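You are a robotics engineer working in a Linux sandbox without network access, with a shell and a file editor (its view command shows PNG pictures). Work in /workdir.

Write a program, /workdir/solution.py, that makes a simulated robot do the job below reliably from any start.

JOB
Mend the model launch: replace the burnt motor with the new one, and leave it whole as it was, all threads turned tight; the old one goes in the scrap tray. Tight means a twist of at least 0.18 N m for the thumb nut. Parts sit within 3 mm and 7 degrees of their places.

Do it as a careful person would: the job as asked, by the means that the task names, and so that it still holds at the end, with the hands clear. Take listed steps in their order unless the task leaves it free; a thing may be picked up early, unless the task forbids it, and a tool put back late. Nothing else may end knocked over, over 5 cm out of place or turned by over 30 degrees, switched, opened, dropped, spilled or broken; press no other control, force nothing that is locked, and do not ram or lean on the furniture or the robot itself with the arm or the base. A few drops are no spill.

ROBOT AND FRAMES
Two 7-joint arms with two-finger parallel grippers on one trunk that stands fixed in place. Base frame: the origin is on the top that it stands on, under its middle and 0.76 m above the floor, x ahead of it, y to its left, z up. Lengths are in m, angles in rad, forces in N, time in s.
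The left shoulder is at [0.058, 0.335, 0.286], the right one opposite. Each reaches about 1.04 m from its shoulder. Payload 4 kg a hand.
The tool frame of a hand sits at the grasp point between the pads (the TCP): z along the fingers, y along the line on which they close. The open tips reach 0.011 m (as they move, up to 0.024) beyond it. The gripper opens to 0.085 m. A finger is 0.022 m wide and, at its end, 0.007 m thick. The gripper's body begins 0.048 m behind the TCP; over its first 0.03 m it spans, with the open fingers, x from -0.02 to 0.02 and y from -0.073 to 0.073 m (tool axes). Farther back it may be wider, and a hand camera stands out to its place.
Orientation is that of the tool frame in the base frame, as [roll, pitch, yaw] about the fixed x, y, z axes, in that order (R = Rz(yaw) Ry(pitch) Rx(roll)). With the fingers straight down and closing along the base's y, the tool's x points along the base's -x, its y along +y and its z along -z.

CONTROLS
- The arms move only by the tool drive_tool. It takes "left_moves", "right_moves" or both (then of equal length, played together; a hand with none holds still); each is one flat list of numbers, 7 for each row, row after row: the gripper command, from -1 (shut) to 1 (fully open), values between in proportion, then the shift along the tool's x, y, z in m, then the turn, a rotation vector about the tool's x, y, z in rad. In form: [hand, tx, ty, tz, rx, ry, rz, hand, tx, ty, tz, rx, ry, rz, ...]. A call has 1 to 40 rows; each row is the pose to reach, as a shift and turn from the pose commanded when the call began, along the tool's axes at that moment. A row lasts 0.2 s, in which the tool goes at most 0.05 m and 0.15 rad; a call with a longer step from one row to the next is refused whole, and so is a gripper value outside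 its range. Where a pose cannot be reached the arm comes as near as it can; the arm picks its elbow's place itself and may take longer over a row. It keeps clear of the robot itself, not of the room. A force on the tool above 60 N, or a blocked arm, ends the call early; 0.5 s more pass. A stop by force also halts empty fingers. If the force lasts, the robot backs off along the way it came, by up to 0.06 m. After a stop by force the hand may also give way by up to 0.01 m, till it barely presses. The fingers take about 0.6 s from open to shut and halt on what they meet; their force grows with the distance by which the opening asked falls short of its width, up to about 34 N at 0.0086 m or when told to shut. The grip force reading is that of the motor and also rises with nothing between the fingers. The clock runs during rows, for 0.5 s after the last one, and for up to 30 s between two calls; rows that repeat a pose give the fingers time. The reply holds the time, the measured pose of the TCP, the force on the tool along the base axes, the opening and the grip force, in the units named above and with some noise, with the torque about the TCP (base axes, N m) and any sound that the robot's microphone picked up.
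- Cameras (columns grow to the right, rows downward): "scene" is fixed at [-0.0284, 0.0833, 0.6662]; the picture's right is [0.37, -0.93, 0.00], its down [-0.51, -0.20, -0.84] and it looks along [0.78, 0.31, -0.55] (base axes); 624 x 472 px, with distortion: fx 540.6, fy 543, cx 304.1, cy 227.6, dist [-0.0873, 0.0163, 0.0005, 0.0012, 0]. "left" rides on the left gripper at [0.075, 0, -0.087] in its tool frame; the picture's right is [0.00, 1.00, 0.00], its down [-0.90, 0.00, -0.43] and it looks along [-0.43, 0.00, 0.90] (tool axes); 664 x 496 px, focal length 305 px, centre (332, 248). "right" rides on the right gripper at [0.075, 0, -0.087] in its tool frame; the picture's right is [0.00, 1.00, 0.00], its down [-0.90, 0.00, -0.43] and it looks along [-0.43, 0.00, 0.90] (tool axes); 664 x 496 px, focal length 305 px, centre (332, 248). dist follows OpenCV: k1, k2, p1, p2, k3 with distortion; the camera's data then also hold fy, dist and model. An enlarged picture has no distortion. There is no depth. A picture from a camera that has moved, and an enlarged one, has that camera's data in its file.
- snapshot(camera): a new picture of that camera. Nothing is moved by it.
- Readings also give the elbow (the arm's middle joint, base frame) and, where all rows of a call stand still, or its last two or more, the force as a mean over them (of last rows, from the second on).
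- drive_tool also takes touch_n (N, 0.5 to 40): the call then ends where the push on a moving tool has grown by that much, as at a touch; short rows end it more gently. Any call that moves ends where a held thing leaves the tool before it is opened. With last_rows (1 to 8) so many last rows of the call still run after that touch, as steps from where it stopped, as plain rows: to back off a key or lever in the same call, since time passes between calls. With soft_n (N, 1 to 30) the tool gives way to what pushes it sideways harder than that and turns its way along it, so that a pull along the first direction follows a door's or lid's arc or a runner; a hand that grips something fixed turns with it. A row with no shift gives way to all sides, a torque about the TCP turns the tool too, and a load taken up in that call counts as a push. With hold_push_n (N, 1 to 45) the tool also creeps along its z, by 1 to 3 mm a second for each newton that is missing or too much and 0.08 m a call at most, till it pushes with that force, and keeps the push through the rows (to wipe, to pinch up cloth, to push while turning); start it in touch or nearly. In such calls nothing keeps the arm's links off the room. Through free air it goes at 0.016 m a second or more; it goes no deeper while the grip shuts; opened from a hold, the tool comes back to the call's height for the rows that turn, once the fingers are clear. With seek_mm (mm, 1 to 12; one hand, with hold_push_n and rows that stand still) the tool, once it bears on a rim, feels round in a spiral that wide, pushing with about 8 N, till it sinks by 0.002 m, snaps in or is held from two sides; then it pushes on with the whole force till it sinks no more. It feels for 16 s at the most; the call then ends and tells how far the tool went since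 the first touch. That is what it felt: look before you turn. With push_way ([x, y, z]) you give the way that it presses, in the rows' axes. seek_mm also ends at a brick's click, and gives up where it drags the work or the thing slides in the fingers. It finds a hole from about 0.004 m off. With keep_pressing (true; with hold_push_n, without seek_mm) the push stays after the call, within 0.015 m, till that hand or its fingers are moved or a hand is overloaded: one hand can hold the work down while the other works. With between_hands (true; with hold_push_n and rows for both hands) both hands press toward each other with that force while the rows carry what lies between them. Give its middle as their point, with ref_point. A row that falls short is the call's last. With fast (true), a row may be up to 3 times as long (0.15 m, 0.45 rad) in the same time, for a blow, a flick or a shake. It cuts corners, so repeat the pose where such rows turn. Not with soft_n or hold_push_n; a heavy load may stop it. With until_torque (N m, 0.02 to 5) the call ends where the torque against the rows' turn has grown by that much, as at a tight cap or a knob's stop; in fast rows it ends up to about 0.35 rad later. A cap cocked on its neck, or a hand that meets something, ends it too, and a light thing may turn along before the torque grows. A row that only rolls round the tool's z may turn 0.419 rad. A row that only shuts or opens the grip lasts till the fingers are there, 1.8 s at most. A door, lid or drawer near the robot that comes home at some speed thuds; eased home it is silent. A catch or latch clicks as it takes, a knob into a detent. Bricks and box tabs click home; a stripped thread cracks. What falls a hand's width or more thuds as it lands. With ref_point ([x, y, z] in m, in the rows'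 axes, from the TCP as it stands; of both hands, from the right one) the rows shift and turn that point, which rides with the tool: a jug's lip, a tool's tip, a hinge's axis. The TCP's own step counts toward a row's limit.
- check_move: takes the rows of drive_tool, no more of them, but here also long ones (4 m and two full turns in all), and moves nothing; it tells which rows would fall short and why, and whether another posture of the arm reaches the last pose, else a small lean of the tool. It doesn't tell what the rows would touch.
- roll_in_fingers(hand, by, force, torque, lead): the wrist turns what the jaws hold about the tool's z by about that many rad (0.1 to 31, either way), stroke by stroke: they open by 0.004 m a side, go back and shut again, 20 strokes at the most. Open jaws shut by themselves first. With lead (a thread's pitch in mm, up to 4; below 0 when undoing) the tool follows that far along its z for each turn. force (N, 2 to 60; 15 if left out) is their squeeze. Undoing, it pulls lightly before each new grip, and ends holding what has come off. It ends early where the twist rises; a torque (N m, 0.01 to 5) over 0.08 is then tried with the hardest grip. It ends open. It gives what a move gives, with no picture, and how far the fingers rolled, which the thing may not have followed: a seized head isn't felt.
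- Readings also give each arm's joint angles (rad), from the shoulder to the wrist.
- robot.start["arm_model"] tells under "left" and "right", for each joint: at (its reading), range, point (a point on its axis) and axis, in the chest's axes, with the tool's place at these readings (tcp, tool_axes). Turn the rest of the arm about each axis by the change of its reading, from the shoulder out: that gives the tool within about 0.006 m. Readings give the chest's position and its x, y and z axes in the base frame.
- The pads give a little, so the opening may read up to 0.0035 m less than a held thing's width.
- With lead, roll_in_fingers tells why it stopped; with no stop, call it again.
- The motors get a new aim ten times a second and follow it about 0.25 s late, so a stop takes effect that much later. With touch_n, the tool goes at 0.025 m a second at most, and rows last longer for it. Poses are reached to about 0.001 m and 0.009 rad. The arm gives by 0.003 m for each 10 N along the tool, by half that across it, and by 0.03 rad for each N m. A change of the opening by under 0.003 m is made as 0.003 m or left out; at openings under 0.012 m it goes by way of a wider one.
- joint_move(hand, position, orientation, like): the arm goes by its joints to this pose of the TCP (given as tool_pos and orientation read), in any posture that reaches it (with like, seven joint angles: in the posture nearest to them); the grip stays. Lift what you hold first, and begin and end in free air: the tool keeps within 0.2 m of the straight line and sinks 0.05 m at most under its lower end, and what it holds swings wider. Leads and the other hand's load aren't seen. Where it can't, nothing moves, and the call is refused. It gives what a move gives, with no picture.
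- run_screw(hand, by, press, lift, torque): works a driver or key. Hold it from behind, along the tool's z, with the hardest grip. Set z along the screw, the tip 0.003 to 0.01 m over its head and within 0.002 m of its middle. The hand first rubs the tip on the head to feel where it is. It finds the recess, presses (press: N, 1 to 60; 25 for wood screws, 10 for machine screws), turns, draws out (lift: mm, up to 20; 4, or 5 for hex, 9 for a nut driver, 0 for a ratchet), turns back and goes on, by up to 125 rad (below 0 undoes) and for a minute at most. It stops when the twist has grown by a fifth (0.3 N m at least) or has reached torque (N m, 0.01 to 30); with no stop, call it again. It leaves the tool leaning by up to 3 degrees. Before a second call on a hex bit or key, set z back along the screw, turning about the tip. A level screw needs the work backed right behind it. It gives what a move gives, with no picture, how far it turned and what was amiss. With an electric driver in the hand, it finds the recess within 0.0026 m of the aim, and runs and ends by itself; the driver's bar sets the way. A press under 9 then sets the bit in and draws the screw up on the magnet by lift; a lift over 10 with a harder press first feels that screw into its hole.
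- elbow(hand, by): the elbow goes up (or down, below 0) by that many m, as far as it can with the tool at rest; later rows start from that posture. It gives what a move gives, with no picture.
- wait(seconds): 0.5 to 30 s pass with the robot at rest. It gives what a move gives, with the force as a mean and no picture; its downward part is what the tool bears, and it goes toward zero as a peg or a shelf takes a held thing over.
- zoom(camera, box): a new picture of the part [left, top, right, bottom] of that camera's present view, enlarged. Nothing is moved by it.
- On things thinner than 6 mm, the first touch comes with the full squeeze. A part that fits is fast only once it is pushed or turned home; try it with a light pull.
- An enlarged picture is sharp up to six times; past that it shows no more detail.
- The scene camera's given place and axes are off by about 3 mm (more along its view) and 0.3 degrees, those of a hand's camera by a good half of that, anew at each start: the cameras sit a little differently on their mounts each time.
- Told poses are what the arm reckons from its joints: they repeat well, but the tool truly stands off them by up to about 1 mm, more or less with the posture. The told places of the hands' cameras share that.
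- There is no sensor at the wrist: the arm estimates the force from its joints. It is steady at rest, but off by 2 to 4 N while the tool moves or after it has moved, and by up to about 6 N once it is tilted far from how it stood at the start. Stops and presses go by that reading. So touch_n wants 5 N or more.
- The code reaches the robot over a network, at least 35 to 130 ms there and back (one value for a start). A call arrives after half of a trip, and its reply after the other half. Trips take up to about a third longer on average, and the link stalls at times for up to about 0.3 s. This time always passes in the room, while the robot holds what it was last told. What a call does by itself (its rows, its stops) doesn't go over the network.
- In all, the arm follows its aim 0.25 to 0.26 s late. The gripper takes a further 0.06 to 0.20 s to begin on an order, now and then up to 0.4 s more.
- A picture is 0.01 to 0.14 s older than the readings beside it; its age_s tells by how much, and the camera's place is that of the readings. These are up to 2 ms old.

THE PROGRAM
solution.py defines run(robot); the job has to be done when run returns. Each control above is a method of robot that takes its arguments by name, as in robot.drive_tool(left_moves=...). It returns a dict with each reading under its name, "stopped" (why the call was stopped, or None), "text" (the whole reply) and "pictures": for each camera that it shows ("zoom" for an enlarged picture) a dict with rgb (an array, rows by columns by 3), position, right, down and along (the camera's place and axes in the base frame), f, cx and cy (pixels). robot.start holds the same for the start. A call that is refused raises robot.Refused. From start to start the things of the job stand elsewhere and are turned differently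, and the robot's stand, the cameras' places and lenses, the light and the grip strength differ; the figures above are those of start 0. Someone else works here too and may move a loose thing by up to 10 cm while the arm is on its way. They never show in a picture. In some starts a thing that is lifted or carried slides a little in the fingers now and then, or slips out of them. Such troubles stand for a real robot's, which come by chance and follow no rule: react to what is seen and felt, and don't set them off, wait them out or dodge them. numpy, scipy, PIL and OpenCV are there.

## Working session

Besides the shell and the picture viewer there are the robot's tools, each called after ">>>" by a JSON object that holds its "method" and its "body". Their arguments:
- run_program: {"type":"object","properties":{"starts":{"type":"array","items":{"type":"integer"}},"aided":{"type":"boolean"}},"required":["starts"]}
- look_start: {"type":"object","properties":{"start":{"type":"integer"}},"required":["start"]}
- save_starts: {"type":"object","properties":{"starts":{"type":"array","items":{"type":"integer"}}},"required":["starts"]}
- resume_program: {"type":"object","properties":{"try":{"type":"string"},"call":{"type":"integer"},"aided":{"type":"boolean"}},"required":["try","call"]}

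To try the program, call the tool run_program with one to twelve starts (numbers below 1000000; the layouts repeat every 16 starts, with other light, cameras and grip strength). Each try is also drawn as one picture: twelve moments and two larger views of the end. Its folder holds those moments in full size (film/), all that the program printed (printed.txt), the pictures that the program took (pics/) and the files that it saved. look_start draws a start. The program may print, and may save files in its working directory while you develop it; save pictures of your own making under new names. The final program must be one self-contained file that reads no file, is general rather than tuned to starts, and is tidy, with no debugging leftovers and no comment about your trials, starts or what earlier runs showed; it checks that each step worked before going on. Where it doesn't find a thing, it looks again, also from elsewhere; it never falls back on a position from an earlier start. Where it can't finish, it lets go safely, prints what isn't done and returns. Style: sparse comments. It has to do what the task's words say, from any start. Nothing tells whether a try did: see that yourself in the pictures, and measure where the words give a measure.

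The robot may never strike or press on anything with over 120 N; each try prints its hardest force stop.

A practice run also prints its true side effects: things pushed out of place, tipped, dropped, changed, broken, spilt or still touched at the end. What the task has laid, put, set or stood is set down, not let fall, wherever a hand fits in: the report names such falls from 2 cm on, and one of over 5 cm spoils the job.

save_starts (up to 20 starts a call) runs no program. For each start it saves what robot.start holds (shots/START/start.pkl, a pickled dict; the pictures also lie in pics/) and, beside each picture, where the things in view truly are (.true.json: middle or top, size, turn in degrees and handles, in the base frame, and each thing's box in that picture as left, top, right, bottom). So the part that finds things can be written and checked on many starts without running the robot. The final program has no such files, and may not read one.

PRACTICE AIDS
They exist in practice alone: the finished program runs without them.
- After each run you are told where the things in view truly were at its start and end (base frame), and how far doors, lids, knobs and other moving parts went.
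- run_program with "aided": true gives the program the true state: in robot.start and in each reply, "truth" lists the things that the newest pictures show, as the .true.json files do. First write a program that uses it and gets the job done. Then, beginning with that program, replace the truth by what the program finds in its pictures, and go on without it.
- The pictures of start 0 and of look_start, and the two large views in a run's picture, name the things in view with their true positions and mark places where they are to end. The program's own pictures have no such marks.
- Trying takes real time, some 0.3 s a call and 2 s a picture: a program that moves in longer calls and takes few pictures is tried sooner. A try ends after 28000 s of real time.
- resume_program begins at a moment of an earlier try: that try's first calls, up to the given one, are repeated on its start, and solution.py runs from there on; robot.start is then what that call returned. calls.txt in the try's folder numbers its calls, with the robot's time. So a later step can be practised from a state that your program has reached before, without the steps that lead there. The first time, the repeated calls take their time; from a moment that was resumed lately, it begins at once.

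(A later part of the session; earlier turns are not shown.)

```bash
cd /workdir && cat src/e_bench.py
```

```text
# ---------------------------------------------------------------- the things

TABLE_HEIGHT = -0.02
TRAY_FLOOR = 4 * MM


def turns(yaws, pitches=(0,), rolls=(0,)):
    return [rot(a * DEG * Z) @ rot(b * DEG * Y) @ rot(c * DEG * X) for a in yaws for b in pitches for c in rolls]


@dataclasses.dataclass(eq=False)
class Thing:
    name: str
    shape: Shape
    turns: list              # how it may lie, for a search
    mark: int = None         # the colour that gives it away
    grips: list = ()         # (cost, closing axis, middle, width)
    rests: list = ()         # (grips it then takes to fit it, the side that is up)
    seat: np.ndarray = None  # its place in the boat
    twins: list = ()         # turns that leave it the same
    nose: tuple = (1, 0, 0)  # best points aft when it lies on the table
    lift: float = 0          # how far above its seat it is free
    pose: np.ndarray = None


def thumb_nut():
    flats = [rot(a * DEG * Z) @ X for a in range(15, 360, 30)]
    return Thing('thumb nut', nut_shape(), turns([0], [0, 180]) + turns(range(0, 360, 20), np.arange(1, 8) * 22.5),
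                 BRASS, grips=[(0, axis, (0, 0, 0), 26.3) for axis in flats[:6]] + [(2, Z, (0, 0, -2.5), 16)],
                 rests=[(1, Z), (3, -Z)] + [(2, up) for up in flats], seat=pose((0, 0, 97.6 * MM)),
                 twins=turns(range(0, 360, 30)), nose=(0, 0, -1), lift=16 * MM)


def motor_clamp():
    grips = [(cost + abs(x) / 16, axis, (x, 0, 0), width)
             for cost, axis, width in ((0, Y, 20.2), (1, Z, 9.9)) for x in (0, -12, 12, -24, 24)]
    return Thing('motor clamp', clamp_shape(), turns(range(0, 180, 10), range(-24, 25, 12), range(0, 180, 30)),
                 ORANGE, grips=grips + [(2, X, (0, 0, 0), 80.2)], rests=[(1, Z), (1, -Z), (2, Y), (2, -Y)],
                 seat=pose((5 * MM, 0, 82 * MM)), twins=turns([0], [0], [0, 180]), lift=26 * MM)


def motor(name, body, cap, mark):
    across = [(abs(a) / 30, rot(a * DEG * X) @ Y, 30) for a in range(-36, 37, 12)] + [(0.5, Z, 23)]
    grips = [(cost + abs(x) / 8, axis, (x, 0, 0), width) for cost, axis, width in across for x in (0, -8, 8)]
    return Thing(name, motor_shape(body, cap),
                 turns(range(0, 360, 15), (-20, 0, 20), range(0, 180, 45)) + turns(range(0, 180, 20), [-90]),
                 mark, grips=grips + [(2, X, (7.2, 0, 0), 56)], rests=[(1, Z), (1, -Z), (2, Y), (2, -Y), (2, X)],
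                 seat=pose((35.85 * MM, 0, 65.5 * MM)), twins=turns([0], [0], [0, 180]), lift=20 * MM)


def gripper(opening):
    return gripper_shape(int(round(opening / MM)))


def opening_for(width):
    return min(width + 9 * MM, FULL_OPENING)


def cheapest(options, examine, limit):
    """Examines (cost, option) pairs, cheapest first; examine gives what one costs on top, and what comes of it."""
    best = np.inf, None
    for cost, option in sorted(options, key=lambda pair: pair[0])[:limit]:
        if cost + 0.2 >= best[0]:
            break
        extra, result = examine(option, best[0] - cost)
        if cost + extra < best[0]:
            best = cost + extra, result
    return best


def squeeze_cost(gap):
    """What it costs to bring the fingers this near to something; a little less than none may be nudged aside."""
    return np.interp(min(gap, 1) / MM, (-4.1, -4, -0.5, 0.5, 1.2, 4), (1e9, 40, 12, 2, 0.4, 0))


class Bench:
    """What is known of the things and the table, and the plans that follow from it."""

    def __init__(self, other_hand):
        self.boat = Thing('launch', boat_shape(), turns(range(0, 360, 5)))
        self.tray = Thing('scrap tray', tray_shape(), turns(range(0, 180, 10)), RED)
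        self.nut, self.clamp = thumb_nut(), motor_clamp()
        self.old, self.new = motor('burnt motor', CHARRED, None, CHARRED), motor('new motor', STEEL, RED, RED)
        self.parts = [self.nut, self.clamp, self.old, self.new]
        self.other_hand = gripper(FULL_OPENING), other_hand
        self.table = TABLE_HEIGHT
        self.cells = self.room = None
        self.chance = np.random.default_rng(0)

    def others(self, *skipped):
        return [(t.shape, t.pose) for t in (self.boat, self.tray, *self.parts)
                if t.pose is not None and t not in skipped]

    def seat(self, part):
        return self.boat.pose @ part.seat

    def aboard(self, part):
        x, y, z = apply(inv(self.boat.pose), part.pose[:3, 3]) / MM
        return -175 < x < 206 and abs(y) < 62 and z > FLOOR_HEIGHT

    def seated(self, part, leeway=0.0):
        """Whether a part lies in its seat, or up to the leeway above it."""
        miss = inv(self.seat(part)) @ part.pose
        tilt = angle(miss[:3, 2], Z)
        if part is not self.nut:
            tilt = min(np.linalg.norm(rotvec(miss[:3, :3] @ twin)) for twin in part.twins)
        return np.hypot(*miss[:2, 3]) < 2 * MM and -2 * MM < miss[2, 3] < 1.5 * MM + leeway and tilt < 5 * DEG

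    def in_tray(self, part):
        x, y, z = apply(inv(self.tray.pose), part.pose[:3, 3]) / MM
        return abs(x) < 45 and abs(y) < 30 and z < 20 and abs(part.pose[2, 0]) < 0.15

    def move_boat(self, T):
        for part in self.parts:
            if part.pose is not None and self.aboard(part):
                part.pose = T @ inv(self.boat.pose) @ part.pose
        self.boat.pose = T

    def gaps(self, points, others):
        """How far each point is from the nearest of the others, up to 4 cm."""
        gaps = np.full(len(points), 0.04)
        for shape, T in others:
            local = apply(inv(T), points)
            near = (np.abs(local - shape.middle) < shape.half + 0.04).all(1)
            gaps[near] = np.minimum(gaps[near], shape.distance(local[near]))
        return gaps

    def gap(self, shape, T, *skipped):
        """How near a shape comes to the things, the other hand and the leaflet that leans back behind the boat."""
        points = apply(T, shape.hull)
        others = self.others(*skipped) + [self.other_hand]
        gaps = [self.gaps(points, others).min()]
        gaps += [self.gaps(apply(U, other.hull), [(shape, T)]).min() for other, U in others]
        if self.boat.pose is not None:
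            far_side = apply(self.boat.pose, self.boat.shape.points)[:, 1].max() + 0.04
            gaps.append((far_side + 0.6 * (points[:, 2] - self.table) - points[:, 1]).min())
        return min(gaps)

    def height(self, shape, T):
        return (shape.hull @ T[2, :3]).min() + T[2, 3] - self.table

    def hand_gap(self, opening, T, *skipped):
        return min(self.gap(gripper(opening), T, *skipped), self.height(gripper(opening), T) + 2 * MM)

    def map_table(self, views):
        """Notes how much bare table lies round each spot; what is under the known things counts as bare."""
        self.cells = self.boat.pose[:3, 3] + grid(5, 350, 350, 0)
        seen = np.array([view.shows(self.cells, self.others()) for view in views])
        plain = np.array([view.read(view.colours[STEEL], self.cells) > 0.4 for view in views])
        covered = np.minimum(*[self.gaps(self.cells + z * Z, self.others()) for z in (0.005, 0.07)]) < 0.012
        bare = (covered | seen.any(0) & (plain | ~seen).all(0)).astype(np.uint8).reshape(141, 141)
        self.room = cv2.distanceTransform(np.pad(bare, 1), cv2.DIST_L2, 5)[1:-1, 1:-1].ravel() * 5 * MM

    def spots(self, part, near):
        """Bare spots on the boat's near side, with their cost: roomy, close by and easy to reach is best."""
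        free = np.minimum(*[self.gaps(self.cells + z * Z, self.others(part)) for z in (0.005, 0.07)])
        aside = -apply(inv(self.boat.pose), self.cells)[:, 1]
        cost = (12 * np.linalg.norm((self.cells - near)[:, :2], axis=1) + 60 * (0.04 - free)
                + 50 * np.maximum(0.065 - self.room, 0) + 40 * np.maximum(0.125 - aside, 0)
                + 25 * np.maximum(np.linalg.norm((self.cells - SHOULDER)[:, :2], axis=1) - 0.7, 0))
        cost[(self.room < 0.035) | (free < 0.016) | (aside < 0.08)] = np.inf
        spots = []
        while len(spots) < 30 and np.isfinite(cost.min()):
            spots.append((cost.min(), self.cells[cost.argmin()]))
            cost[np.linalg.norm(self.cells - spots[-1][1], axis=1) < 0.014] = np.inf
        return spots

    def resting_places(self, thing, views, centre, radius):
        """Where within the radius a thing may lie, judged by what could bear it and by its colour."""
        others = self.others(thing)
        places = np.r_[centre[:2], self.table]
        if thing is self.tray:
            return places + grid(4, radius / MM, radius / MM, 0)
        places = places + 0.053 * Z + grid(4, radius / MM, radius / MM, 48)
        gaps = np.minimum(self.gaps(places, others), places[:, 2] - self.table)
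        places = places[(gaps > 3 * MM) & (gaps < 22 * MM)]
        total = count = 0
        for view in views:
            scale = view.f * MM / view.project(places.mean(0))[1]
            layer = cv2.GaussianBlur(view.colours[thing.mark], (0, 0), 3 * scale)
            if thing is self.new:
                layer = cv2.dilate(layer, np.ones((int(36 * scale),) * 2))
                layer *= cv2.GaussianBlur(view.colours[STEEL], (0, 0), 3 * scale)
            shown = view.shows(places)
            total, count = total + shown * view.read(layer, places), count + shown
        return places[np.argsort(-total / np.maximum(count, 2))[:1500]]

    def route(self, start, goal, load, margin, step):
        """A way to the goal that rises no higher over the things than the load needs; load is (shape, offset)s."""
        path = [start] + between(start, goal, 0.012)
        lifts = np.zeros(len(path))
        for i, T in enumerate(path):
            while lifts[i] < 0.2:
                U = within_reach(raised(T, lifts[i]))
                gap = min(min(self.gap(shape, U @ G), self.height(shape, U @ G)) for shape, G in load)
                if gap >= margin:
                    break
                lifts[i] += max(margin - gap, 4 * MM)
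        lifts = np.minimum(np.maximum.accumulate(lifts), np.maximum.accumulate(lifts[::-1])[::-1])
        lifts = sliding_window_view(np.pad(lifts, 1), 3).max(1)
        corners = [start] + [within_reach(raised(T, lift)) for T, lift in zip(path, lifts)] + [goal]
        rows = [start]
        for a, b, c in zip(corners, corners[1:], corners[2:] + [None]):
            if c is None or len(between(rows[-1], c, step)) > 1:
                rows += between(rows[-1], b, step)
        return rows[1:]

    def grasps(self, part):
        """Ways to take a part where it lies, as (cost, tool pose, width)."""
        for cost, axis, middle, width in part.grips:
            closing, middle, width = part.pose[:3, :3] @ axis, apply(part.pose, np.multiply(middle, MM)), width * MM
            for side, pitch in itertools.product((1, -1), (0, 5, -5, 10, -10, 17, -17, 25, -25, 35, -35, 45, -45)):
                along = rot(closing * pitch * DEG) @ unit(closing[2] * closing - Z)
                T = pose(middle, np.c_[np.cross(side * closing, along), side * closing, along])
                T = backed(T, tip_length(width) - 7 * MM)
                if lean_of(T) > 50 * DEG or not reachable(T):
                    continue
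                low = max(0, *[1.5 * MM - self.height(gripper(w), T) for w in (width, opening_for(width))])
                for rise in np.arange(low, 9 * MM, 2 * MM):
                    depth = 7 * MM + rise * along[2]
                    if depth > 0.9 * MM:
                        yield (cost + (lean_of(T) / (30 * DEG)) ** 2 + np.interp(depth / MM, (1, 3, 7), (3, 0.5, 0)),
                               raised(T, rise), width)

    def fittings(self, part, grip):
        """Tool poses that put a part in its seat from this grip, with their cost."""
        tools = [self.seat(part) @ pose(turn=twin) @ inv(grip) for twin in part.twins]
        return [(2 * lean_of(T) + 0.2 * abs(wrist_angles(T)[1]), T) for T in tools
                if abs(grip[1, 2]) < 0.25 and abs(grip[1, 0]) < (2 if part is self.nut else 0.25)
                and lean_of(T) < 20 * DEG and reachable(T) and reachable(raised(T, part.lift))]

    def restings(self, part, grip, goal):
        """The sides that a part can be set down on from this grip, with their cost; it may topple the last bit."""
        back = -grip[2, :3]
        options = []
        for steps, up in part.rests:
            lean = angle(up, back)
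            topple = np.clip(lean - 36 * DEG, 0, 14 * DEG)
            if lean - topple < 50 * DEG:
                up = rot(unit(np.cross(up, back)) * topple) @ up
                cost = {'seat': 12, 'tray': 1, 'table': 2}[goal] * steps + 2 * lean ** 2 + 6 * topple
                options.append((cost, rot(swing(up, Z))))
        return options

    def placing(self, part, grip, width, goal, near):
        """The best place for a held part on its way to the goal: (cost, (tool pose, 'seat', 'tray' or 'table'))."""
        opening = opening_for(width)

        def examine_seat(T, _):
            gap = self.hand_gap(opening, T, part)
            return squeeze_cost(gap) if gap > -0.3 * MM else np.inf, (T, 'seat')

        def examine_spot(option, allowance):
            turn, spot, kind = option
            T = pose(spot + 0.012 * Z, turn) @ inv(grip)
            leant = raised(within_reach(raised(T, 0.03), spot + 0.042 * Z), -0.03)
            topple = angle(T[:3, 2], leant[:3, 2])
            if topple > 28 * DEG or not reachable(leant) or 6 * topple > allowance:
                return np.inf, None
            floor = spot[2] - self.table
            T = raised(leant, floor - self.height(part.shape, leant @ grip))
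            fall = max(floor + 1 * MM - self.height(gripper(opening), T), 0)
            T = raised(T, fall)
            gap = min(self.gap(gripper(opening), T, part), self.gap(part.shape, raised(T @ grip, 6 * MM), part))
            crowding = np.interp(gap / MM, (0, 3, 20), (30, 3, 0)) if kind == 'table' else squeeze_cost(gap)
            return 6 * topple + 300 * fall + crowding if gap > 0 and fall < 0.01 else np.inf, (T, kind)

        if goal == 'seat':
            best = cheapest(self.fittings(part, grip), examine_seat, 12)
            if best[1]:
                return best
        spots = [(cost, spot, 'table') for cost, spot in self.spots(part, near)]
        if goal == 'tray':
            spots = [(cost + 12, spot, kind) for cost, spot, kind in spots]
            spots.append((0, self.tray.pose[:3, 3] + TRAY_FLOOR * Z, 'tray'))
        options = []
        for (cost, rest), yaw in itertools.product(self.restings(part, grip, goal), range(0, 360, 15)):
            turn = rot((heading(self.boat.pose) + yaw * DEG) * Z) @ rest
            nose = turn @ part.nose
            cost += 0.3 * abs(wrist_angles(pose(near, turn) @ inv(grip))[1])
            cost += (np.hypot(*nose[:2]) - nose @ self.boat.pose[:3, 0]) ** 2 * (goal != 'tray')
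            options += [(cost + extra, (turn, spot, kind)) for extra, spot, kind in spots]
        return cheapest(options, examine_spot, 300)

    def plan(self, part, goal, tries):
        """The best grasp for taking a part toward its goal: (tool pose, width, opening). Retries vary it."""
        options, placings = [], []
        near = part.pose[:3, 3]
        spot_cost = min([cost for cost, _ in self.spots(part, near)], default=0)
        for cost, T, width in self.grasps(part):
            grip = inv(T) @ part.pose
            onward = [c + spot_cost * (goal != 'tray') for c, _ in self.restings(part, grip, goal)]
            onward += [c for c, _ in self.fittings(part, grip)] if goal == 'seat' else []
            if onward:
                options.append((cost + min(onward) + self.chance.uniform(0, tries), (T, width, min(onward))))

        def examine(option, allowance):
            T, width, onward = option
            choices = []
            for extra, opening in (0, opening_for(width)), (1, min(width + 5 * MM, FULL_OPENING)):
                gap = np.inf
                for back in (0, 0.008, 0.02, 0.04):
                    if extra + squeeze_cost(gap) < min(allowance, 50):
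                        gap = min(gap, self.hand_gap(opening, backed(T, back)))
                choices.append((extra + squeeze_cost(gap), opening))
            extra, opening = min(choices)
            if extra >= min(allowance, 50) or len(placings) > 20:
                return np.inf, None
            placings.append(self.placing(part, inv(T) @ part.pose, width, goal, near)[0] - onward)
            return extra + max(placings[-1] - (0 if onward < spot_cost else 3), 0), (T, width, opening)

        best = cheapest(options, examine, 2000)[1]
        if best is None:
            raise Trouble(f'the fingers find no room at the {part.name}')
        return best
```

```bash
cd /workdir && cat src/f_job.py; cat dev/hooks.py dev/make.sh dev/lg.sh
```

```text
# ---------------------------------------------------------------- looking

MOUNT = pose((0.075, 0, -0.087), rot(-25.5 * DEG * Y) @ rot(90 * DEG * Z))
LOOKOUTS = [((0.66, 0.44, 0.33), 90), ((0.66, 0.36, 0.33), -90), ((0.6, 0.2, 0.36), 60), ((0.6, 0.58, 0.4), -60)]
SURE = 0.55
FLAT, FREE = (10, 10, 1, 0.05, 0.05, 5), (10, 10, 10, 20, 20, 20)


class Worker:
    """The left hand with its camera, and what it holds."""

    def __init__(self, robot):
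        self.robot = robot
        self.hand = Hand(robot)
        self.bench = Bench(told_pose(robot.start, 'right'))
        self.mount, self.white = MOUNT, (1, 1, 1)
        self.held = self.grip = None
        self.last_seen = {}

    def travel(self, goal, opening=None, tolerance=2 * MM):
        hand = self.hand
        opening = hand.opening if opening is None else opening
        hand.opening = min(hand.opening, opening)
        if self.held:
            load, margin, step = [(gripper(hand.width), np.eye(4)), (self.held.shape, self.grip)], 6 * MM, 0.016
        else:
            load, margin, step = [(gripper(hand.opening), np.eye(4))], 12 * MM, 0.035
        hand.follow(self.bench.route(hand.aim, goal, load, margin, step))
        hand.settle(goal, tolerance)
        if opening > hand.opening:
            hand.set_opening(opening)

    def view(self, picture, tool):
        blockers = [(gripper(self.hand.width), tool)] + ([(self.held.shape, tool @ self.grip)] if self.held else [])
        return View(picture, tool @ self.mount, blockers, self.white)

    def snapshot(self):
        return self.robot.snapshot(camera='left')['pictures']['left']

    def look(self, target, radius):
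        """An enlarged picture of what lies within the radius of the target."""
        whole = self.robot.start['pictures']['left']
        size = np.array(whole['rgb'].shape[1::-1])
        local = apply(inv(self.hand.pose @ self.mount), target)
        half = size / size[1] * np.clip(whole['f'] * radius / local[2], size[1] / 12 + 1, size[1] / 2 - 1)
        middle = np.clip((whole['cx'], whole['cy']) + whole['f'] * local[:2] / local[2], half, size - half)
        box = [int(v) for v in (*(middle - half), *(middle + half))]
        return self.view(self.robot.zoom(camera='left', box=box)['pictures']['zoom'], self.hand.pose)

    def look_round(self, target, radius, count, shift=0):
        """Pictures of a spot from several sides, taking those from which the boat does not hide it."""
        stands = []
        for twist in np.arange(-135 + shift % 45, 136, 45) * DEG:
            T = tool_pose(target, bearing(target) + twist) @ pose(-0.25 * MOUNT[:3, 2] - MOUNT[:3, 3])
            T = within_reach(T, target)
            if reachable(T) and self.bench.gap(gripper(FULL_OPENING), T) > 12 * MM:
                probes = apply(inv(self.bench.boat.pose), target + grid(10, 10, 10, 0) + 8 * MM * Z)
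                eye = apply(inv(self.bench.boat.pose) @ T, MOUNT[:3, 3])
                stands.append((twist, T, self.bench.boat.shape.hides(probes, eye).mean()))
        if len(stands) < 2:
            raise Trouble('the camera cannot be brought there')
        now = wrist_angles(self.hand.pose)[1]

        def cost(tour):
            twists = [twist for twist, _, _ in tour]
            return (0.15 * abs(twists[0] - now) + sum(3 * hidden for _, _, hidden in tour)
                    + sum(abs(abs(b - a) - 100 * DEG) for a, b in zip(twists, twists[1:])))

        tours = list(itertools.combinations(stands, min(count, len(stands))))
        views = []
        for _, T, _ in min(tours + [tour[::-1] for tour in tours], key=cost):
            self.travel(T, None if self.held else FULL_OPENING, 5 * MM)
            views.append(self.look(target, radius))
        self.track_boat(views)
        return views

    def calibrate(self, pictures):
        """Finds where the camera truly sits from the open fingers."""
        pads, shifts = pad_shape(), grid(1, 7, 7, 9)
        views = [View(picture, MOUNT) for picture in pictures]
        scores = sum(view.scan(pads, np.eye(4), shifts, 0.55) for view in views)
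        T = fit(pads, pose(shifts[scores.argmax()]), views, (3, 3, 4, 0.15, 0.15, 0.15),
                reaches=(1.5, 1.2, 0.8, 0.5, 0.5), prior=np.eye(4))
        self.mount = inv(T) @ MOUNT
        return support(pads, T, views)[0] > 0.7

    def survey(self):
        """Finds the boat, the table, the tray and the new motor, and checks that the drive is whole."""
        bench, boat = self.bench, self.bench.boat
        shots = []
        for position, yaw in LOOKOUTS:
            self.travel(within_reach(tool_pose(position, yaw * DEG)), FULL_OPENING)
            shots.append((self.snapshot(), self.hand.pose))
            if len(shots) > 1 and self.calibrate([picture for picture, _ in shots]):
                views = [self.view(*shot) for shot in shots]
                places = (0.72, 0.42, bench.table) + grid(8, 200, 240, 0)
                sure, T = search(boat.shape, views, boat.turns, places, 8, (10, 10, 10, 0.05, 0.05, 5), count=4)
                if sure > SURE:
                    break
        else:
            raise Trouble('the launch is not to be seen')
        boat.pose, bench.table = T, T[2, 3]
        beside = apply(T, grid(5, 120, 130, 0))
        colours = np.vstack([view.read(view.rgb, beside[view.shows(beside, bench.others())]) for view in views]) + 1.0
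        self.white = np.median(colours / colours[:, 1:2], axis=0)
        views = [self.view(*shot) for shot in shots]
        for thing, cell, height in (bench.tray, 5, 0), (bench.new, 3, 11.5 * MM):
            places = raised(T, height)[:3, 3] + grid(cell, 330, 330, 0)
            places = places[(bench.gaps(places, bench.others()) > 0.01) & views[0].shows(places)]
            sure, U = search(thing.shape, views, turns(range(0, 360, 12)), places, cell, FLAT, bench.others(), 8)
            thing.pose = U if sure > 0.4 else None
        for part in bench.nut, bench.clamp, bench.old:
            part.pose = bench.seat(part)
        self.track_boat(self.look_round(apply(T, (0.03, 0, 0.07)), 0.11, 3), 3)
        bench.table = boat.pose[2, 3]
        for thing in bench.tray, bench.new:
            if thing.pose is None:
                self.locate(thing)
        bench.map_table(views)

    def track_boat(self, views, sag=0.3):
        """Brings the boat's pose up to date, if the pictures show enough of it."""
        boat, others = self.bench.boat, self.bench.others(self.bench.boat)
        if max(visible_edges(boat.shape, boat.pose, view, others)[1] for view in views) < 0.2:
            return False
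        slack = (3, 3, sag, 0.02, 0.02, 1.5)
        T = fit(boat.shape, boat.pose, views, slack, others, (2.5, 2, 1.2, 0.8, 0.6, 0.6))
        sure = support(boat.shape, T, views, others)[0]
        if sure < SURE:
            around = [rot(a * DEG * Z) @ boat.pose[:3, :3] for a in range(-12, 13, 2)]
            T = search(boat.shape, views, around, boat.pose[:3, 3] + grid(3, 45, 45, 0), 3, slack, count=4)[1]
            sure = support(boat.shape, T, views, others)[0]
        if sure >= SURE:
            self.bench.move_boat(T)
        return sure >= SURE

    def spot(self, thing, views, centre, radius, hint):
        bench = self.bench
        places = bench.resting_places(thing, views, centre, radius)
        return search(thing.shape, views, thing.turns, places, 3, FLAT if thing is bench.tray else FREE,
                      bench.others(thing), hints=[] if hint is None else [hint])

    def locate(self, thing):
        """Finds a thing: where it should be, then round there, then all over the bench."""
        bench = self.bench
        near = self.last_seen.get(thing, bench.boat.pose[:3, 3])
        if thing.pose is not None:
            near = thing.pose[:3, 3]
            views = self.look_round(near, thing.shape.radius + 0.035, 2)
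            sure, T = self.spot(thing, views, near, 0.02, thing.pose)
            if sure > SURE:
                thing.pose = T
                return views
        thing.pose, self.last_seen[thing] = None, near
        stations = [apply(bench.boat.pose, (x, y, 0.03)) for y in (0, -0.16) for x in (0.05, -0.11, 0.16)]
        stations.sort(key=lambda station: np.linalg.norm(station - near))
        for tries, station in enumerate([near, near] + stations):
            station = np.r_[station[:2], bench.table + 0.03]
            views = self.look_round(station, 0.12, 3, 20 * tries)
            sure, T = self.spot(thing, views, station, 0.13, None)
            if 0.25 < sure < SURE + 0.1:
                views = self.look_round(T[:3, 3], thing.shape.radius + 0.035, 3, 20 * tries + 10)
                sure, T = self.spot(thing, views, T[:3, 3], 0.03, T)
            if sure > SURE:
                thing.pose = T
                return views
        raise Trouble(f'the {thing.name} is not to be seen')

    def feel_grip(self):
        """Looks how the held part lies in the fingers. False if that cannot be made out."""
        part, tool = self.held, self.hand.pose
        view = self.look(apply(tool, self.grip[:3, 3]), part.shape.radius + 0.008)
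        view.blockers = view.blockers[:1]
        slack, axes = (3, 0.4, 2, 1.5, 8, 1.5), tool[:3, :3]
        T = fit(part.shape, tool @ self.grip, [view], slack, reaches=(3, 2, 1.2, 0.8, 0.5, 0.5), axes=axes)
        sure = credit(part.shape, T, [view])
        if sure < SURE + 0.1:
            slid = [axes @ rot(a * DEG * Y) @ self.grip[:3, :3] for a in range(-90, 91, 6)]
            places = apply(tool, self.grip[:3, 3] + grid(1.5, 18, 0, 18))
            found = search(part.shape, [view], slid, places, 1.5, slack, count=8, axes=axes)
            sure, T = max((sure, T), found, key=lambda pair: pair[0])
        if sure > SURE - 0.1:
            self.grip = inv(tool) @ T
        return sure > SURE - 0.1

    # ------------------------------------------------------------ handling

    def pick(self, part, grasp, width, opening):
        bench, hand = self.bench, self.hand
        seated = bench.seated(part)
        self.travel(backed(grasp, 0.04), opening)
        before = part.pose
        view = self.look(before[:3, 3], 0.07)
        self.track_boat([view])
        T = fit(part.shape, part.pose, [view], (1.5, 1.5, 0.3, 0.3, 0.3, 2), bench.others(part), (2, 1.5, 1, 0.6))
        if credit(part.shape, T, [view], bench.others(part)) < SURE - 0.15:
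            raise Trouble('it is not where it was')
        part.pose = T
        grasp = pose(T[:3, 3] - before[:3, 3]) @ grasp
        hand.line(backed(grasp, 0.025), 0.01)
        hand.settle(backed(grasp, 0.025), 0.8 * MM)
        if hand.line(grasp, 0.003, touch_n=8):
            if apply(inv(grasp), hand.pose[:3, 3])[2] < -4 * MM:
                raise Trouble('something is in the way of the fingers')
            hand.line(backed(hand.aim, 0.7 * MM), 0.003)
        self.close_on(part, width)
        goal = raised(hand.aim, part.lift) if seated else backed(hand.aim, 0.015)
        if hand.line(within_reach(goal), 0.004, touch_n=15):
            raise Trouble('it is caught on something')

    def close_on(self, part, width):
        """Shuts the fingers, which centre the part and square it to the pads."""
        hand = self.hand
        hand.set_opening(0)
        grip = inv(hand.pose) @ part.pose
        fitting = [(angle(Y, side * grip[:3, :3] @ axis), side * grip[:3, :3] @ axis, middle)
                   for _, axis, middle, size in part.grips for side in (1, -1) if -4 < hand.width / MM - size < 2.5]
        if not fitting:
            raise Trouble('the fingers missed it')
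        _, closing, middle = min(fitting, key=lambda choice: choice[0])
        grip[:3, :3] = rot(swing(closing, Y)) @ grip[:3, :3]
        grip[1, 3] -= apply(grip, np.multiply(middle, MM))[1]
        self.held, self.grip, part.pose = part, grip, None

    def let_go(self, rise=0.035, opening=None):
        """Opens the fingers a little and draws them back."""
        hand = self.hand
        if self.held:
            self.held.pose, self.held = hand.pose @ self.grip, None
        hand.set_opening(opening or max(opening_for(hand.width + 1 * MM), hand.opening))
        hand.line(within_reach(backed(hand.aim, rise)), 0.008)

    def lower(self, T, leeway):
        """Goes down to the pose by touch. False if the hand is held up above it."""
        for force in (6, 10):
            self.hand.line(raised(T, -2.5 * MM), 0.002, touch_n=force)
            if self.hand.pose[2, 3] - T[2, 3] < leeway:
                return True
        return False

    def put(self, goal):
        """Sets the held part in its seat, in the tray or on the table."""
        bench, hand, part = self.bench, self.hand, self.held
        known, above, misses = self.feel_grip(), None, 0
        for _ in range(12):
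            near = apply(hand.pose, self.grip[:3, 3])
            aim = goal if known or goal == 'tray' else 'table'
            found = bench.placing(part, self.grip, hand.width + 1 * MM, aim, near)[1]
            if not found:
                break
            T, kind = found
            hover = raised(T, {'seat': part.lift + 3 * MM, 'tray': 0.032, 'table': 0.012}[kind])
            if above != kind or np.linalg.norm(hover[:3, 3] - hand.pose[:3, 3]) > 4 * MM:
                self.travel(hover)
                above = kind
                if kind == 'seat':
                    known = self.feel_grip() and self.track_boat([self.look(bench.seat(part)[:3, 3], 0.075)])
                    continue
                if kind == 'tray':
                    self.check_tray()
                    continue
            if kind == 'seat' and misses:
                T = pose(rot(2.3 * misses * Z) @ X * 0.9 * MM) @ T
            hand.settle(raised(T, hover[2, 3] - T[2, 3]), 0.4 * MM if kind == 'seat' else 2 * MM)
            if self.lower(T, 2 * MM if kind == 'seat' else 4 * MM if known else 0.02):
                return self.let_go()
            hand.line(hover, 0.005)
            above, misses = None, misses + 1
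            if kind == 'table':
                bench.room[np.linalg.norm((bench.cells - T[:3, 3])[:, :2], axis=1) < 0.03] = 0
            known = self.feel_grip()
            goal = goal if misses < 4 else 'table'
        raise Trouble('it cannot be set down')

    def check_tray(self):
        tray = self.bench.tray
        view = self.look(tray.pose[:3, 3], 0.1)
        T = fit(tray.shape, tray.pose, [view], FLAT, self.bench.others(tray), (5, 4, 2.5, 1.5, 1, 1))
        if credit(tray.shape, T, [view], self.bench.others(tray)) > SURE - 0.1:
            tray.pose = T
        else:
            self.locate(tray)

    def recover(self, trouble):
        """Leaves the hand empty and clear after a step has failed."""
        hand = self.hand
        if self.held:
            self.last_seen[self.held] = apply(hand.pose, self.grip[:3, 3])
            if isinstance(trouble, Dropped) or hand.width < 5 * MM:
                self.held = None
            else:
                hand.line(raised(hand.aim, self.bench.table - hand.aim[2, 3]), 0.003, touch_n=6)
                return self.let_go()
        if hand.opening < hand.width:
            hand.set_opening(hand.width + 6 * MM)
        hand.line(within_reach(backed(hand.aim, 0.03)), 0.008)

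    def arrived(self, part, goal):
        bench = self.bench
        if goal == 'seat':
            return bench.seated(part, 8 * MM if part is bench.nut else 0)
        return bench.in_tray(part) if goal == 'tray' else not bench.aboard(part)

    def bring(self, part, goal, attempts=12):
        """Takes a part to its goal by as many grips as it needs, and sees that it lies there."""
        bench, failures = self.bench, 0
        for _ in range(attempts):
            try:
                if not self.held:
                    views = self.locate(part)
                    if goal == 'tray' and not bench.aboard(part):
                        self.follow_tray(views)
                    if self.arrived(part, goal):
                        return
                    if part is bench.nut and bench.seated(part, 8 * MM):
                        self.unscrew()
                    else:
                        self.pick(part, *bench.plan(part, goal, 3 * failures))
                self.put(goal)
            except (Trouble, self.robot.Refused) as trouble:
                print(f'{part.name}: {trouble}')
                failures += not isinstance(trouble, Dropped)
                self.recover(trouble)
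        raise Trouble(f'the {part.name} could not be brought to the {goal}')

    def follow_tray(self, views):
        tray, others = self.bench.tray, self.bench.others(self.bench.tray)
        T = fit(tray.shape, tray.pose, views, FLAT, others, (5, 4, 2.5, 1.5, 1, 1))
        if credit(tray.shape, T, views, others) > SURE - 0.1:
            tray.pose = T

    # ------------------------------------------------------------ the thread

    def straddle_nut(self, twist):
        """Brings the open fingers round the nut on its stud, square to its flats, with the wrist twisted so."""
        bench, hand, nut = self.bench, self.hand, self.bench.nut
        yaw = bearing(nut.pose[:3, 3])
        yaw += wrap(12 * (heading(nut.pose) + 15 * DEG - yaw)) / 12

        def grasp():
            middle = np.r_[bench.boat.pose[:2, 3], nut.pose[2, 3]]
            return backed(tool_pose(middle, yaw), tip_length(NUT_WIDTH) - 7 * MM)

        self.travel(raised(grasp(), 0.028), NUT_OPEN)
        if not self.track_boat([self.look(nut.pose[:3, 3], 0.075)]):
            raise Trouble('the launch cannot be made out')
        hand.settle(raised(grasp(), 0.02), 0.5 * MM)
        if hand.line(grasp(), 0.003, touch_n=8) and hand.pose[2, 3] - grasp()[2, 3] > 3 * MM:
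            raise Trouble('something is in the way of the fingers')
        hand.spin(-twist)

    def unscrew(self):
        """Undoes the nut stroke by stroke till it follows a light pull, and lifts it off."""
        bench, hand, nut = self.bench, self.hand, self.bench.nut
        self.straddle_nut(-STROKE / 2)
        risen = max(nut.pose[2, 3] - bench.seat(nut)[2, 3], 0)
        below = apply(inv(hand.pose), nut.pose[:3, 3])[2]
        for stroke in range(16):
            hand.set_opening(NUT_SNUG if stroke else 0)
            if not NUT_WIDTH - 4 * MM < hand.width < NUT_WIDTH + 3 * MM:
                raise Trouble('the fingers missed it')
            hand.spin(-STROKE)
            if risen < THREAD - LEAD / 2:
                hand.line(raised(hand.aim, LEAD), 0.003)
                risen += LEAD
            if risen > THREAD - 1.5 * LEAD:
                aim, height = hand.aim, hand.pose[2, 3]
                hand.line(raised(aim, 3 * MM), 0.003)
                if hand.pose[2, 3] - height > 2 * MM:
                    nut.pose = hand.pose @ pose(below * Z, DOWN @ rot(15 * DEG * Z))
                    self.close_on(nut, NUT_WIDTH)
                    if hand.line(raised(hand.aim, nut.lift - THREAD - 3 * MM), 0.003, touch_n=15):
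                        raise Trouble('it is caught on the thread')
                    return
                hand.line(aim, 0.003)
            hand.set_opening(NUT_OPEN)
            hand.spin(STROKE)
        raise Trouble('it does not come off')

    def tighten(self):
        """Runs the nut down its thread and turns it tight. True if the wrist felt it go tight."""
        bench, hand, nut = self.bench, self.hand, self.bench.nut
        self.straddle_nut(STROKE / 2)
        strokes = int((min(nut.pose[2, 3] - bench.seat(nut)[2, 3], THREAD) - 0.5 * MM) / LEAD)
        for _ in range(strokes):
            hand.set_opening(NUT_SNUG)
            aim = hand.aim
            if hand.spin(STROKE, until_torque=0.3):
                break
            hand.set_opening(NUT_OPEN)
            hand.spin(-STROKE)
            hand.line(raised(aim, -LEAD), 0.003)
        hand.set_opening(NUT_OPEN)
        hand.line(tool_pose(np.r_[bench.boat.pose[:2, 3], hand.aim[2, 3]], bearing(hand.aim[:3, 3])), 0.003)
        for _ in range(4):
            reply = hand.read(self.robot.roll_in_fingers(hand='left', by=12, force=20, lead=PITCH / MM, torque=TIGHT))
            hand.aim = hand.pose
            if tight := 'torque asked' in reply['text']:
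                break
        self.let_go(0.03, NUT_OPEN + 4 * MM)
        return tight

    def fasten(self):
        bench, nut = self.bench, self.bench.nut
        for _ in range(4):
            self.bring(nut, 'seat')
            try:
                tight = self.tighten()
                self.locate(nut)
                if tight and bench.seated(nut):
                    return
                raise Trouble('it has not gone tight on the clamp')
            except (Trouble, self.robot.Refused) as trouble:
                print(f'{nut.name}: {trouble}')
                self.recover(trouble)
        raise Trouble('the thumb nut could not be tightened')


PITCH, THREAD, STROKE = 1 * MM, 6 * MM, 240 * DEG
LEAD = PITCH * STROKE / (2 * np.pi)
NUT_WIDTH, NUT_SNUG, NUT_OPEN = 0.0263, 0.022, 0.036
TIGHT = 0.4


def run(robot):
    worker = Worker(robot)
    bench, home = worker.bench, worker.hand.pose
    steps = [('find the launch, the tray and the new motor', worker.survey),
             ('take off the thumb nut', lambda: worker.bring(bench.nut, 'table')),
             ('take off the clamp', lambda: worker.bring(bench.clamp, 'table')),
             ('put the burnt motor in the scrap tray', lambda: worker.bring(bench.old, 'tray')),
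             ('fit the new motor', lambda: worker.bring(bench.new, 'seat')),
             ('put the clamp back', lambda: worker.bring(bench.clamp, 'seat')),
             ('tighten the thumb nut', worker.fasten)]
    try:
        while steps:
            steps[0][1]()
            steps.pop(0)
        print('The launch is mended.')
    except (Trouble, robot.Refused) as trouble:
        print(f'Stopped, as {trouble}. Not done: ' + '; '.join(name for name, _ in steps) + '.')
    try:
        worker.travel(home, FULL_OPENING, 5 * MM)
    except (Trouble, robot.Refused) as trouble:
        print(f'The hand is not back at its place: {trouble}')


# ================= dev hooks (never in the final program)
import os, sys, time, pickle, traceback
_OFF = {'launch hull': [-.0157, 0, -.05], 'scrap tray': [0, 0, -.014], 'thumb nut': [0, 0, .0025], 'motor clamp': [0, 0, 0],
        'burnt motor': [-.0075, 0, 0], 'new motor': [-.0075, 0, 0]}
_TR, _ST = {}, dict(t=0, n=0, depth=0, pics=[], worker=None, drops=0)
def _log(*a): print(f"{_ST['t']:6.1f} #{_ST['n']:<4}" + ' ' * _ST['depth'], *a)
def _mm(v): return '(' + ' '.join(f'{x*1e3:.1f}' for x in v) + ')'
def _err(name, T):
    name = 'launch hull' if name == 'launch' else name
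    if T is None: return 'None'
    t = _TR.get(name); s = f'at {_mm(T[:3,3])} yaw {heading(T)/DEG:.1f} tilt {angle(T[:3,2], Z)/DEG:.1f}'
    if t and 'centre' in t: s += f" | err {_mm((T @ inv(pose(_OFF[name])))[:3,3] - t['centre'])} tyaw {t['yaw']} ttilt {t.get('tilt')}"
    return s
class _Spy:
    def __init__(s, r): s._r = r; s.start = r.start; s.Refused = r.Refused; s._see(r.start)
    def _see(s, rep):
        _ST['t'] = rep.get('t', _ST['t'])
        for t in rep.get('truth', []): _TR[t['name']] = t
    def __getattr__(s, k):
        def call(**kw):
            _ST['n'] += 1
            try: rep = getattr(s._r, k)(**kw)
            except s.Refused as e: _log('REFUSED', k, e); raise
            s._see(rep); w = _ST['worker']
            if rep.get('stopped') or 'out of reach' in rep['text'] or k == 'roll_in_fingers':
                _log('STOP', k, rep.get('stopped'), rep.get('left_tool_pos'), rep.get('left_force'), rep.get('left_joint angles'),
                     '' if 'asked' in str(rep.get('stopped')) and k == 'drive_tool' else ' | '.join(l for l in rep['text'].split('\n') if l and not l.startswith(('right', 'chest', 'left_', 't:')))[:400])
            for pic in rep.get('pictures', {}).values():
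                d = {a: b for a, b in pic.items() if a != 'rgb'}
                d.update(n=_ST['n'], tool=w.hand.pose, width=w.hand.width, truth=dict(_TR), mount=w.mount, white=w.white, held=w.held and w.held.name, grip=w.grip,
                         poses={t.name: t.pose for t in (w.bench.boat, w.bench.tray, *w.bench.parts)}, png=cv2.imencode('.png', pic['rgb'])[1], tag=_ST.get('tag'))
                _ST['pics'].append(d)
            return rep
        return call
def _wrap(owner, name, before=None, after=None):
    f = getattr(owner, name) if owner else globals()[name]
    def g(*a, **k):
        if before: _log(name, before(*a, **k))
        _ST['depth'] += bool(before); t0 = time.process_time()
        if before: _ST['tag'] = name
        try: r = f(*a, **k)
        finally: _ST['depth'] -= bool(before)
        if after and (txt := after(r, *a, **k)): _log(name, '->', txt, f'[{time.process_time()-t0:.0f}s]' if time.process_time()-t0 > 8 else '')
        return r
    if owner: setattr(owner, name, g)
    else: globals()[name] = g
def _tool(T): return f'{_mm(T[:3,3])} lean {lean_of(T)/DEG:.0f} wrist {np.round(np.degrees(wrist_angles(T)))}'
_wrap(Worker, 'calibrate', None, lambda r, w, p: f'{r} {_mm(w.mount[:3,3]-MOUNT[:3,3])}')
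_wrap(Worker, 'survey', lambda w: '', lambda r, w: '; '.join(_err(t.name, t.pose) for t in (w.bench.boat, w.bench.tray, w.bench.new)))
_wrap(Worker, 'bring', lambda w, p, g: f'{p.name} -> {g} ========')
_wrap(Worker, 'locate', lambda w, t: t.name)
_wrap(Worker, 'spot', None, lambda r, w, t, v, *a: f'{r[0]:.2f} {_err(t.name, r[1])}')
_wrap(Worker, 'track_boat', None, lambda r, w, v, *a: (r or len(v) == 1) and f"{r} n{len(v)} {support(w.bench.boat.shape, w.bench.boat.pose, v, w.bench.others(w.bench.boat))[0]:.2f} {_err('launch', w.bench.boat.pose)}")
_wrap(Worker, 'feel_grip', None, lambda r, w: f"{r} {_ST.get('credit', 0):.2f} grip {_mm(w.grip[:3,3])} {_err(w.held.name, w.hand.pose @ w.grip)}")
_wrap(None, 'credit', None, lambda r, *a: _ST.update(credit=r))
_wrap(Worker, 'pick', lambda w, p, T, wd, op: f'{p.name} {_tool(T)} width {wd*1e3:.0f} open {op*1e3:.0f} gap {w.bench.hand_gap(op, T)*1e3:.1f}')
_wrap(Worker, 'close_on', None, lambda r, w, p, *a: f"width {w.hand.width*1e3:.1f} grip {_mm(w.grip[:3,3])} credit {_ST.get('credit', 0):.2f}")
_wrap(Worker, 'put', lambda w, g: g)
_wrap(Worker, 'lower', None, lambda r, w, T, l: f'{r} aim {_tool(T)} off {_mm(w.hand.pose[:3,3]-T[:3,3])}')
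_wrap(Worker, 'recover', lambda w, t: repr(t))
_wrap(Worker, 'unscrew', lambda w: '')
_wrap(Worker, 'tighten', lambda w: '', lambda r, w: str(r))
_init = Worker.__init__
def _new(w, r): _ST['worker'] = w; _init(w, r)
Worker.__init__ = _new
_run = run
def run(robot):
    out = sys.stdout; sys.stdout = open('log.txt', 'w', buffering=1)
    try: _run(_Spy(robot))
    except Exception as e: traceback.print_exc(file=sys.stdout); print('CRASH', repr(e), file=out)
    finally: pickle.dump(_ST['pics'], open('data.pkl', 'wb'))
    _log('END'); sys.stdout.close(); sys.stdout = out
    print(*[l.strip()[:150] for l in open('log.txt') if not l[0].isspace() and not l[0].isdigit()], sep=' / ')
#!/bin/sh
# make.sh [extra dev files...] : builds solution.py
cd /workdir; cat src/a_head.py src/b_shape.py src/c_view.py src/d_hand.py src/e_bench.py src/f_job.py > solution.py
for f in "$@"; do cat dev/$f.py >> solution.py; done
python3 -c "import ast;ast.parse(open('solution.py').read())" && wc -l solution.py
#!/bin/sh
# lg.sh run [grep -v pattern] : compact log
sed -E 's/stopped in row [0-9]+ \(left hand\): //; s/the force on the tool changed by as much as was asked[^[]*/TOUCH /; s/; the commanded pose[^[]*/ /; s/ tilt 0.0 \| err/ err/; s/ \| err/ err/; s/ +/ /g' /workdir/runs/$1/log.txt | grep -v "track_boat -> False n1" | cut -c1-${2:-170}
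```

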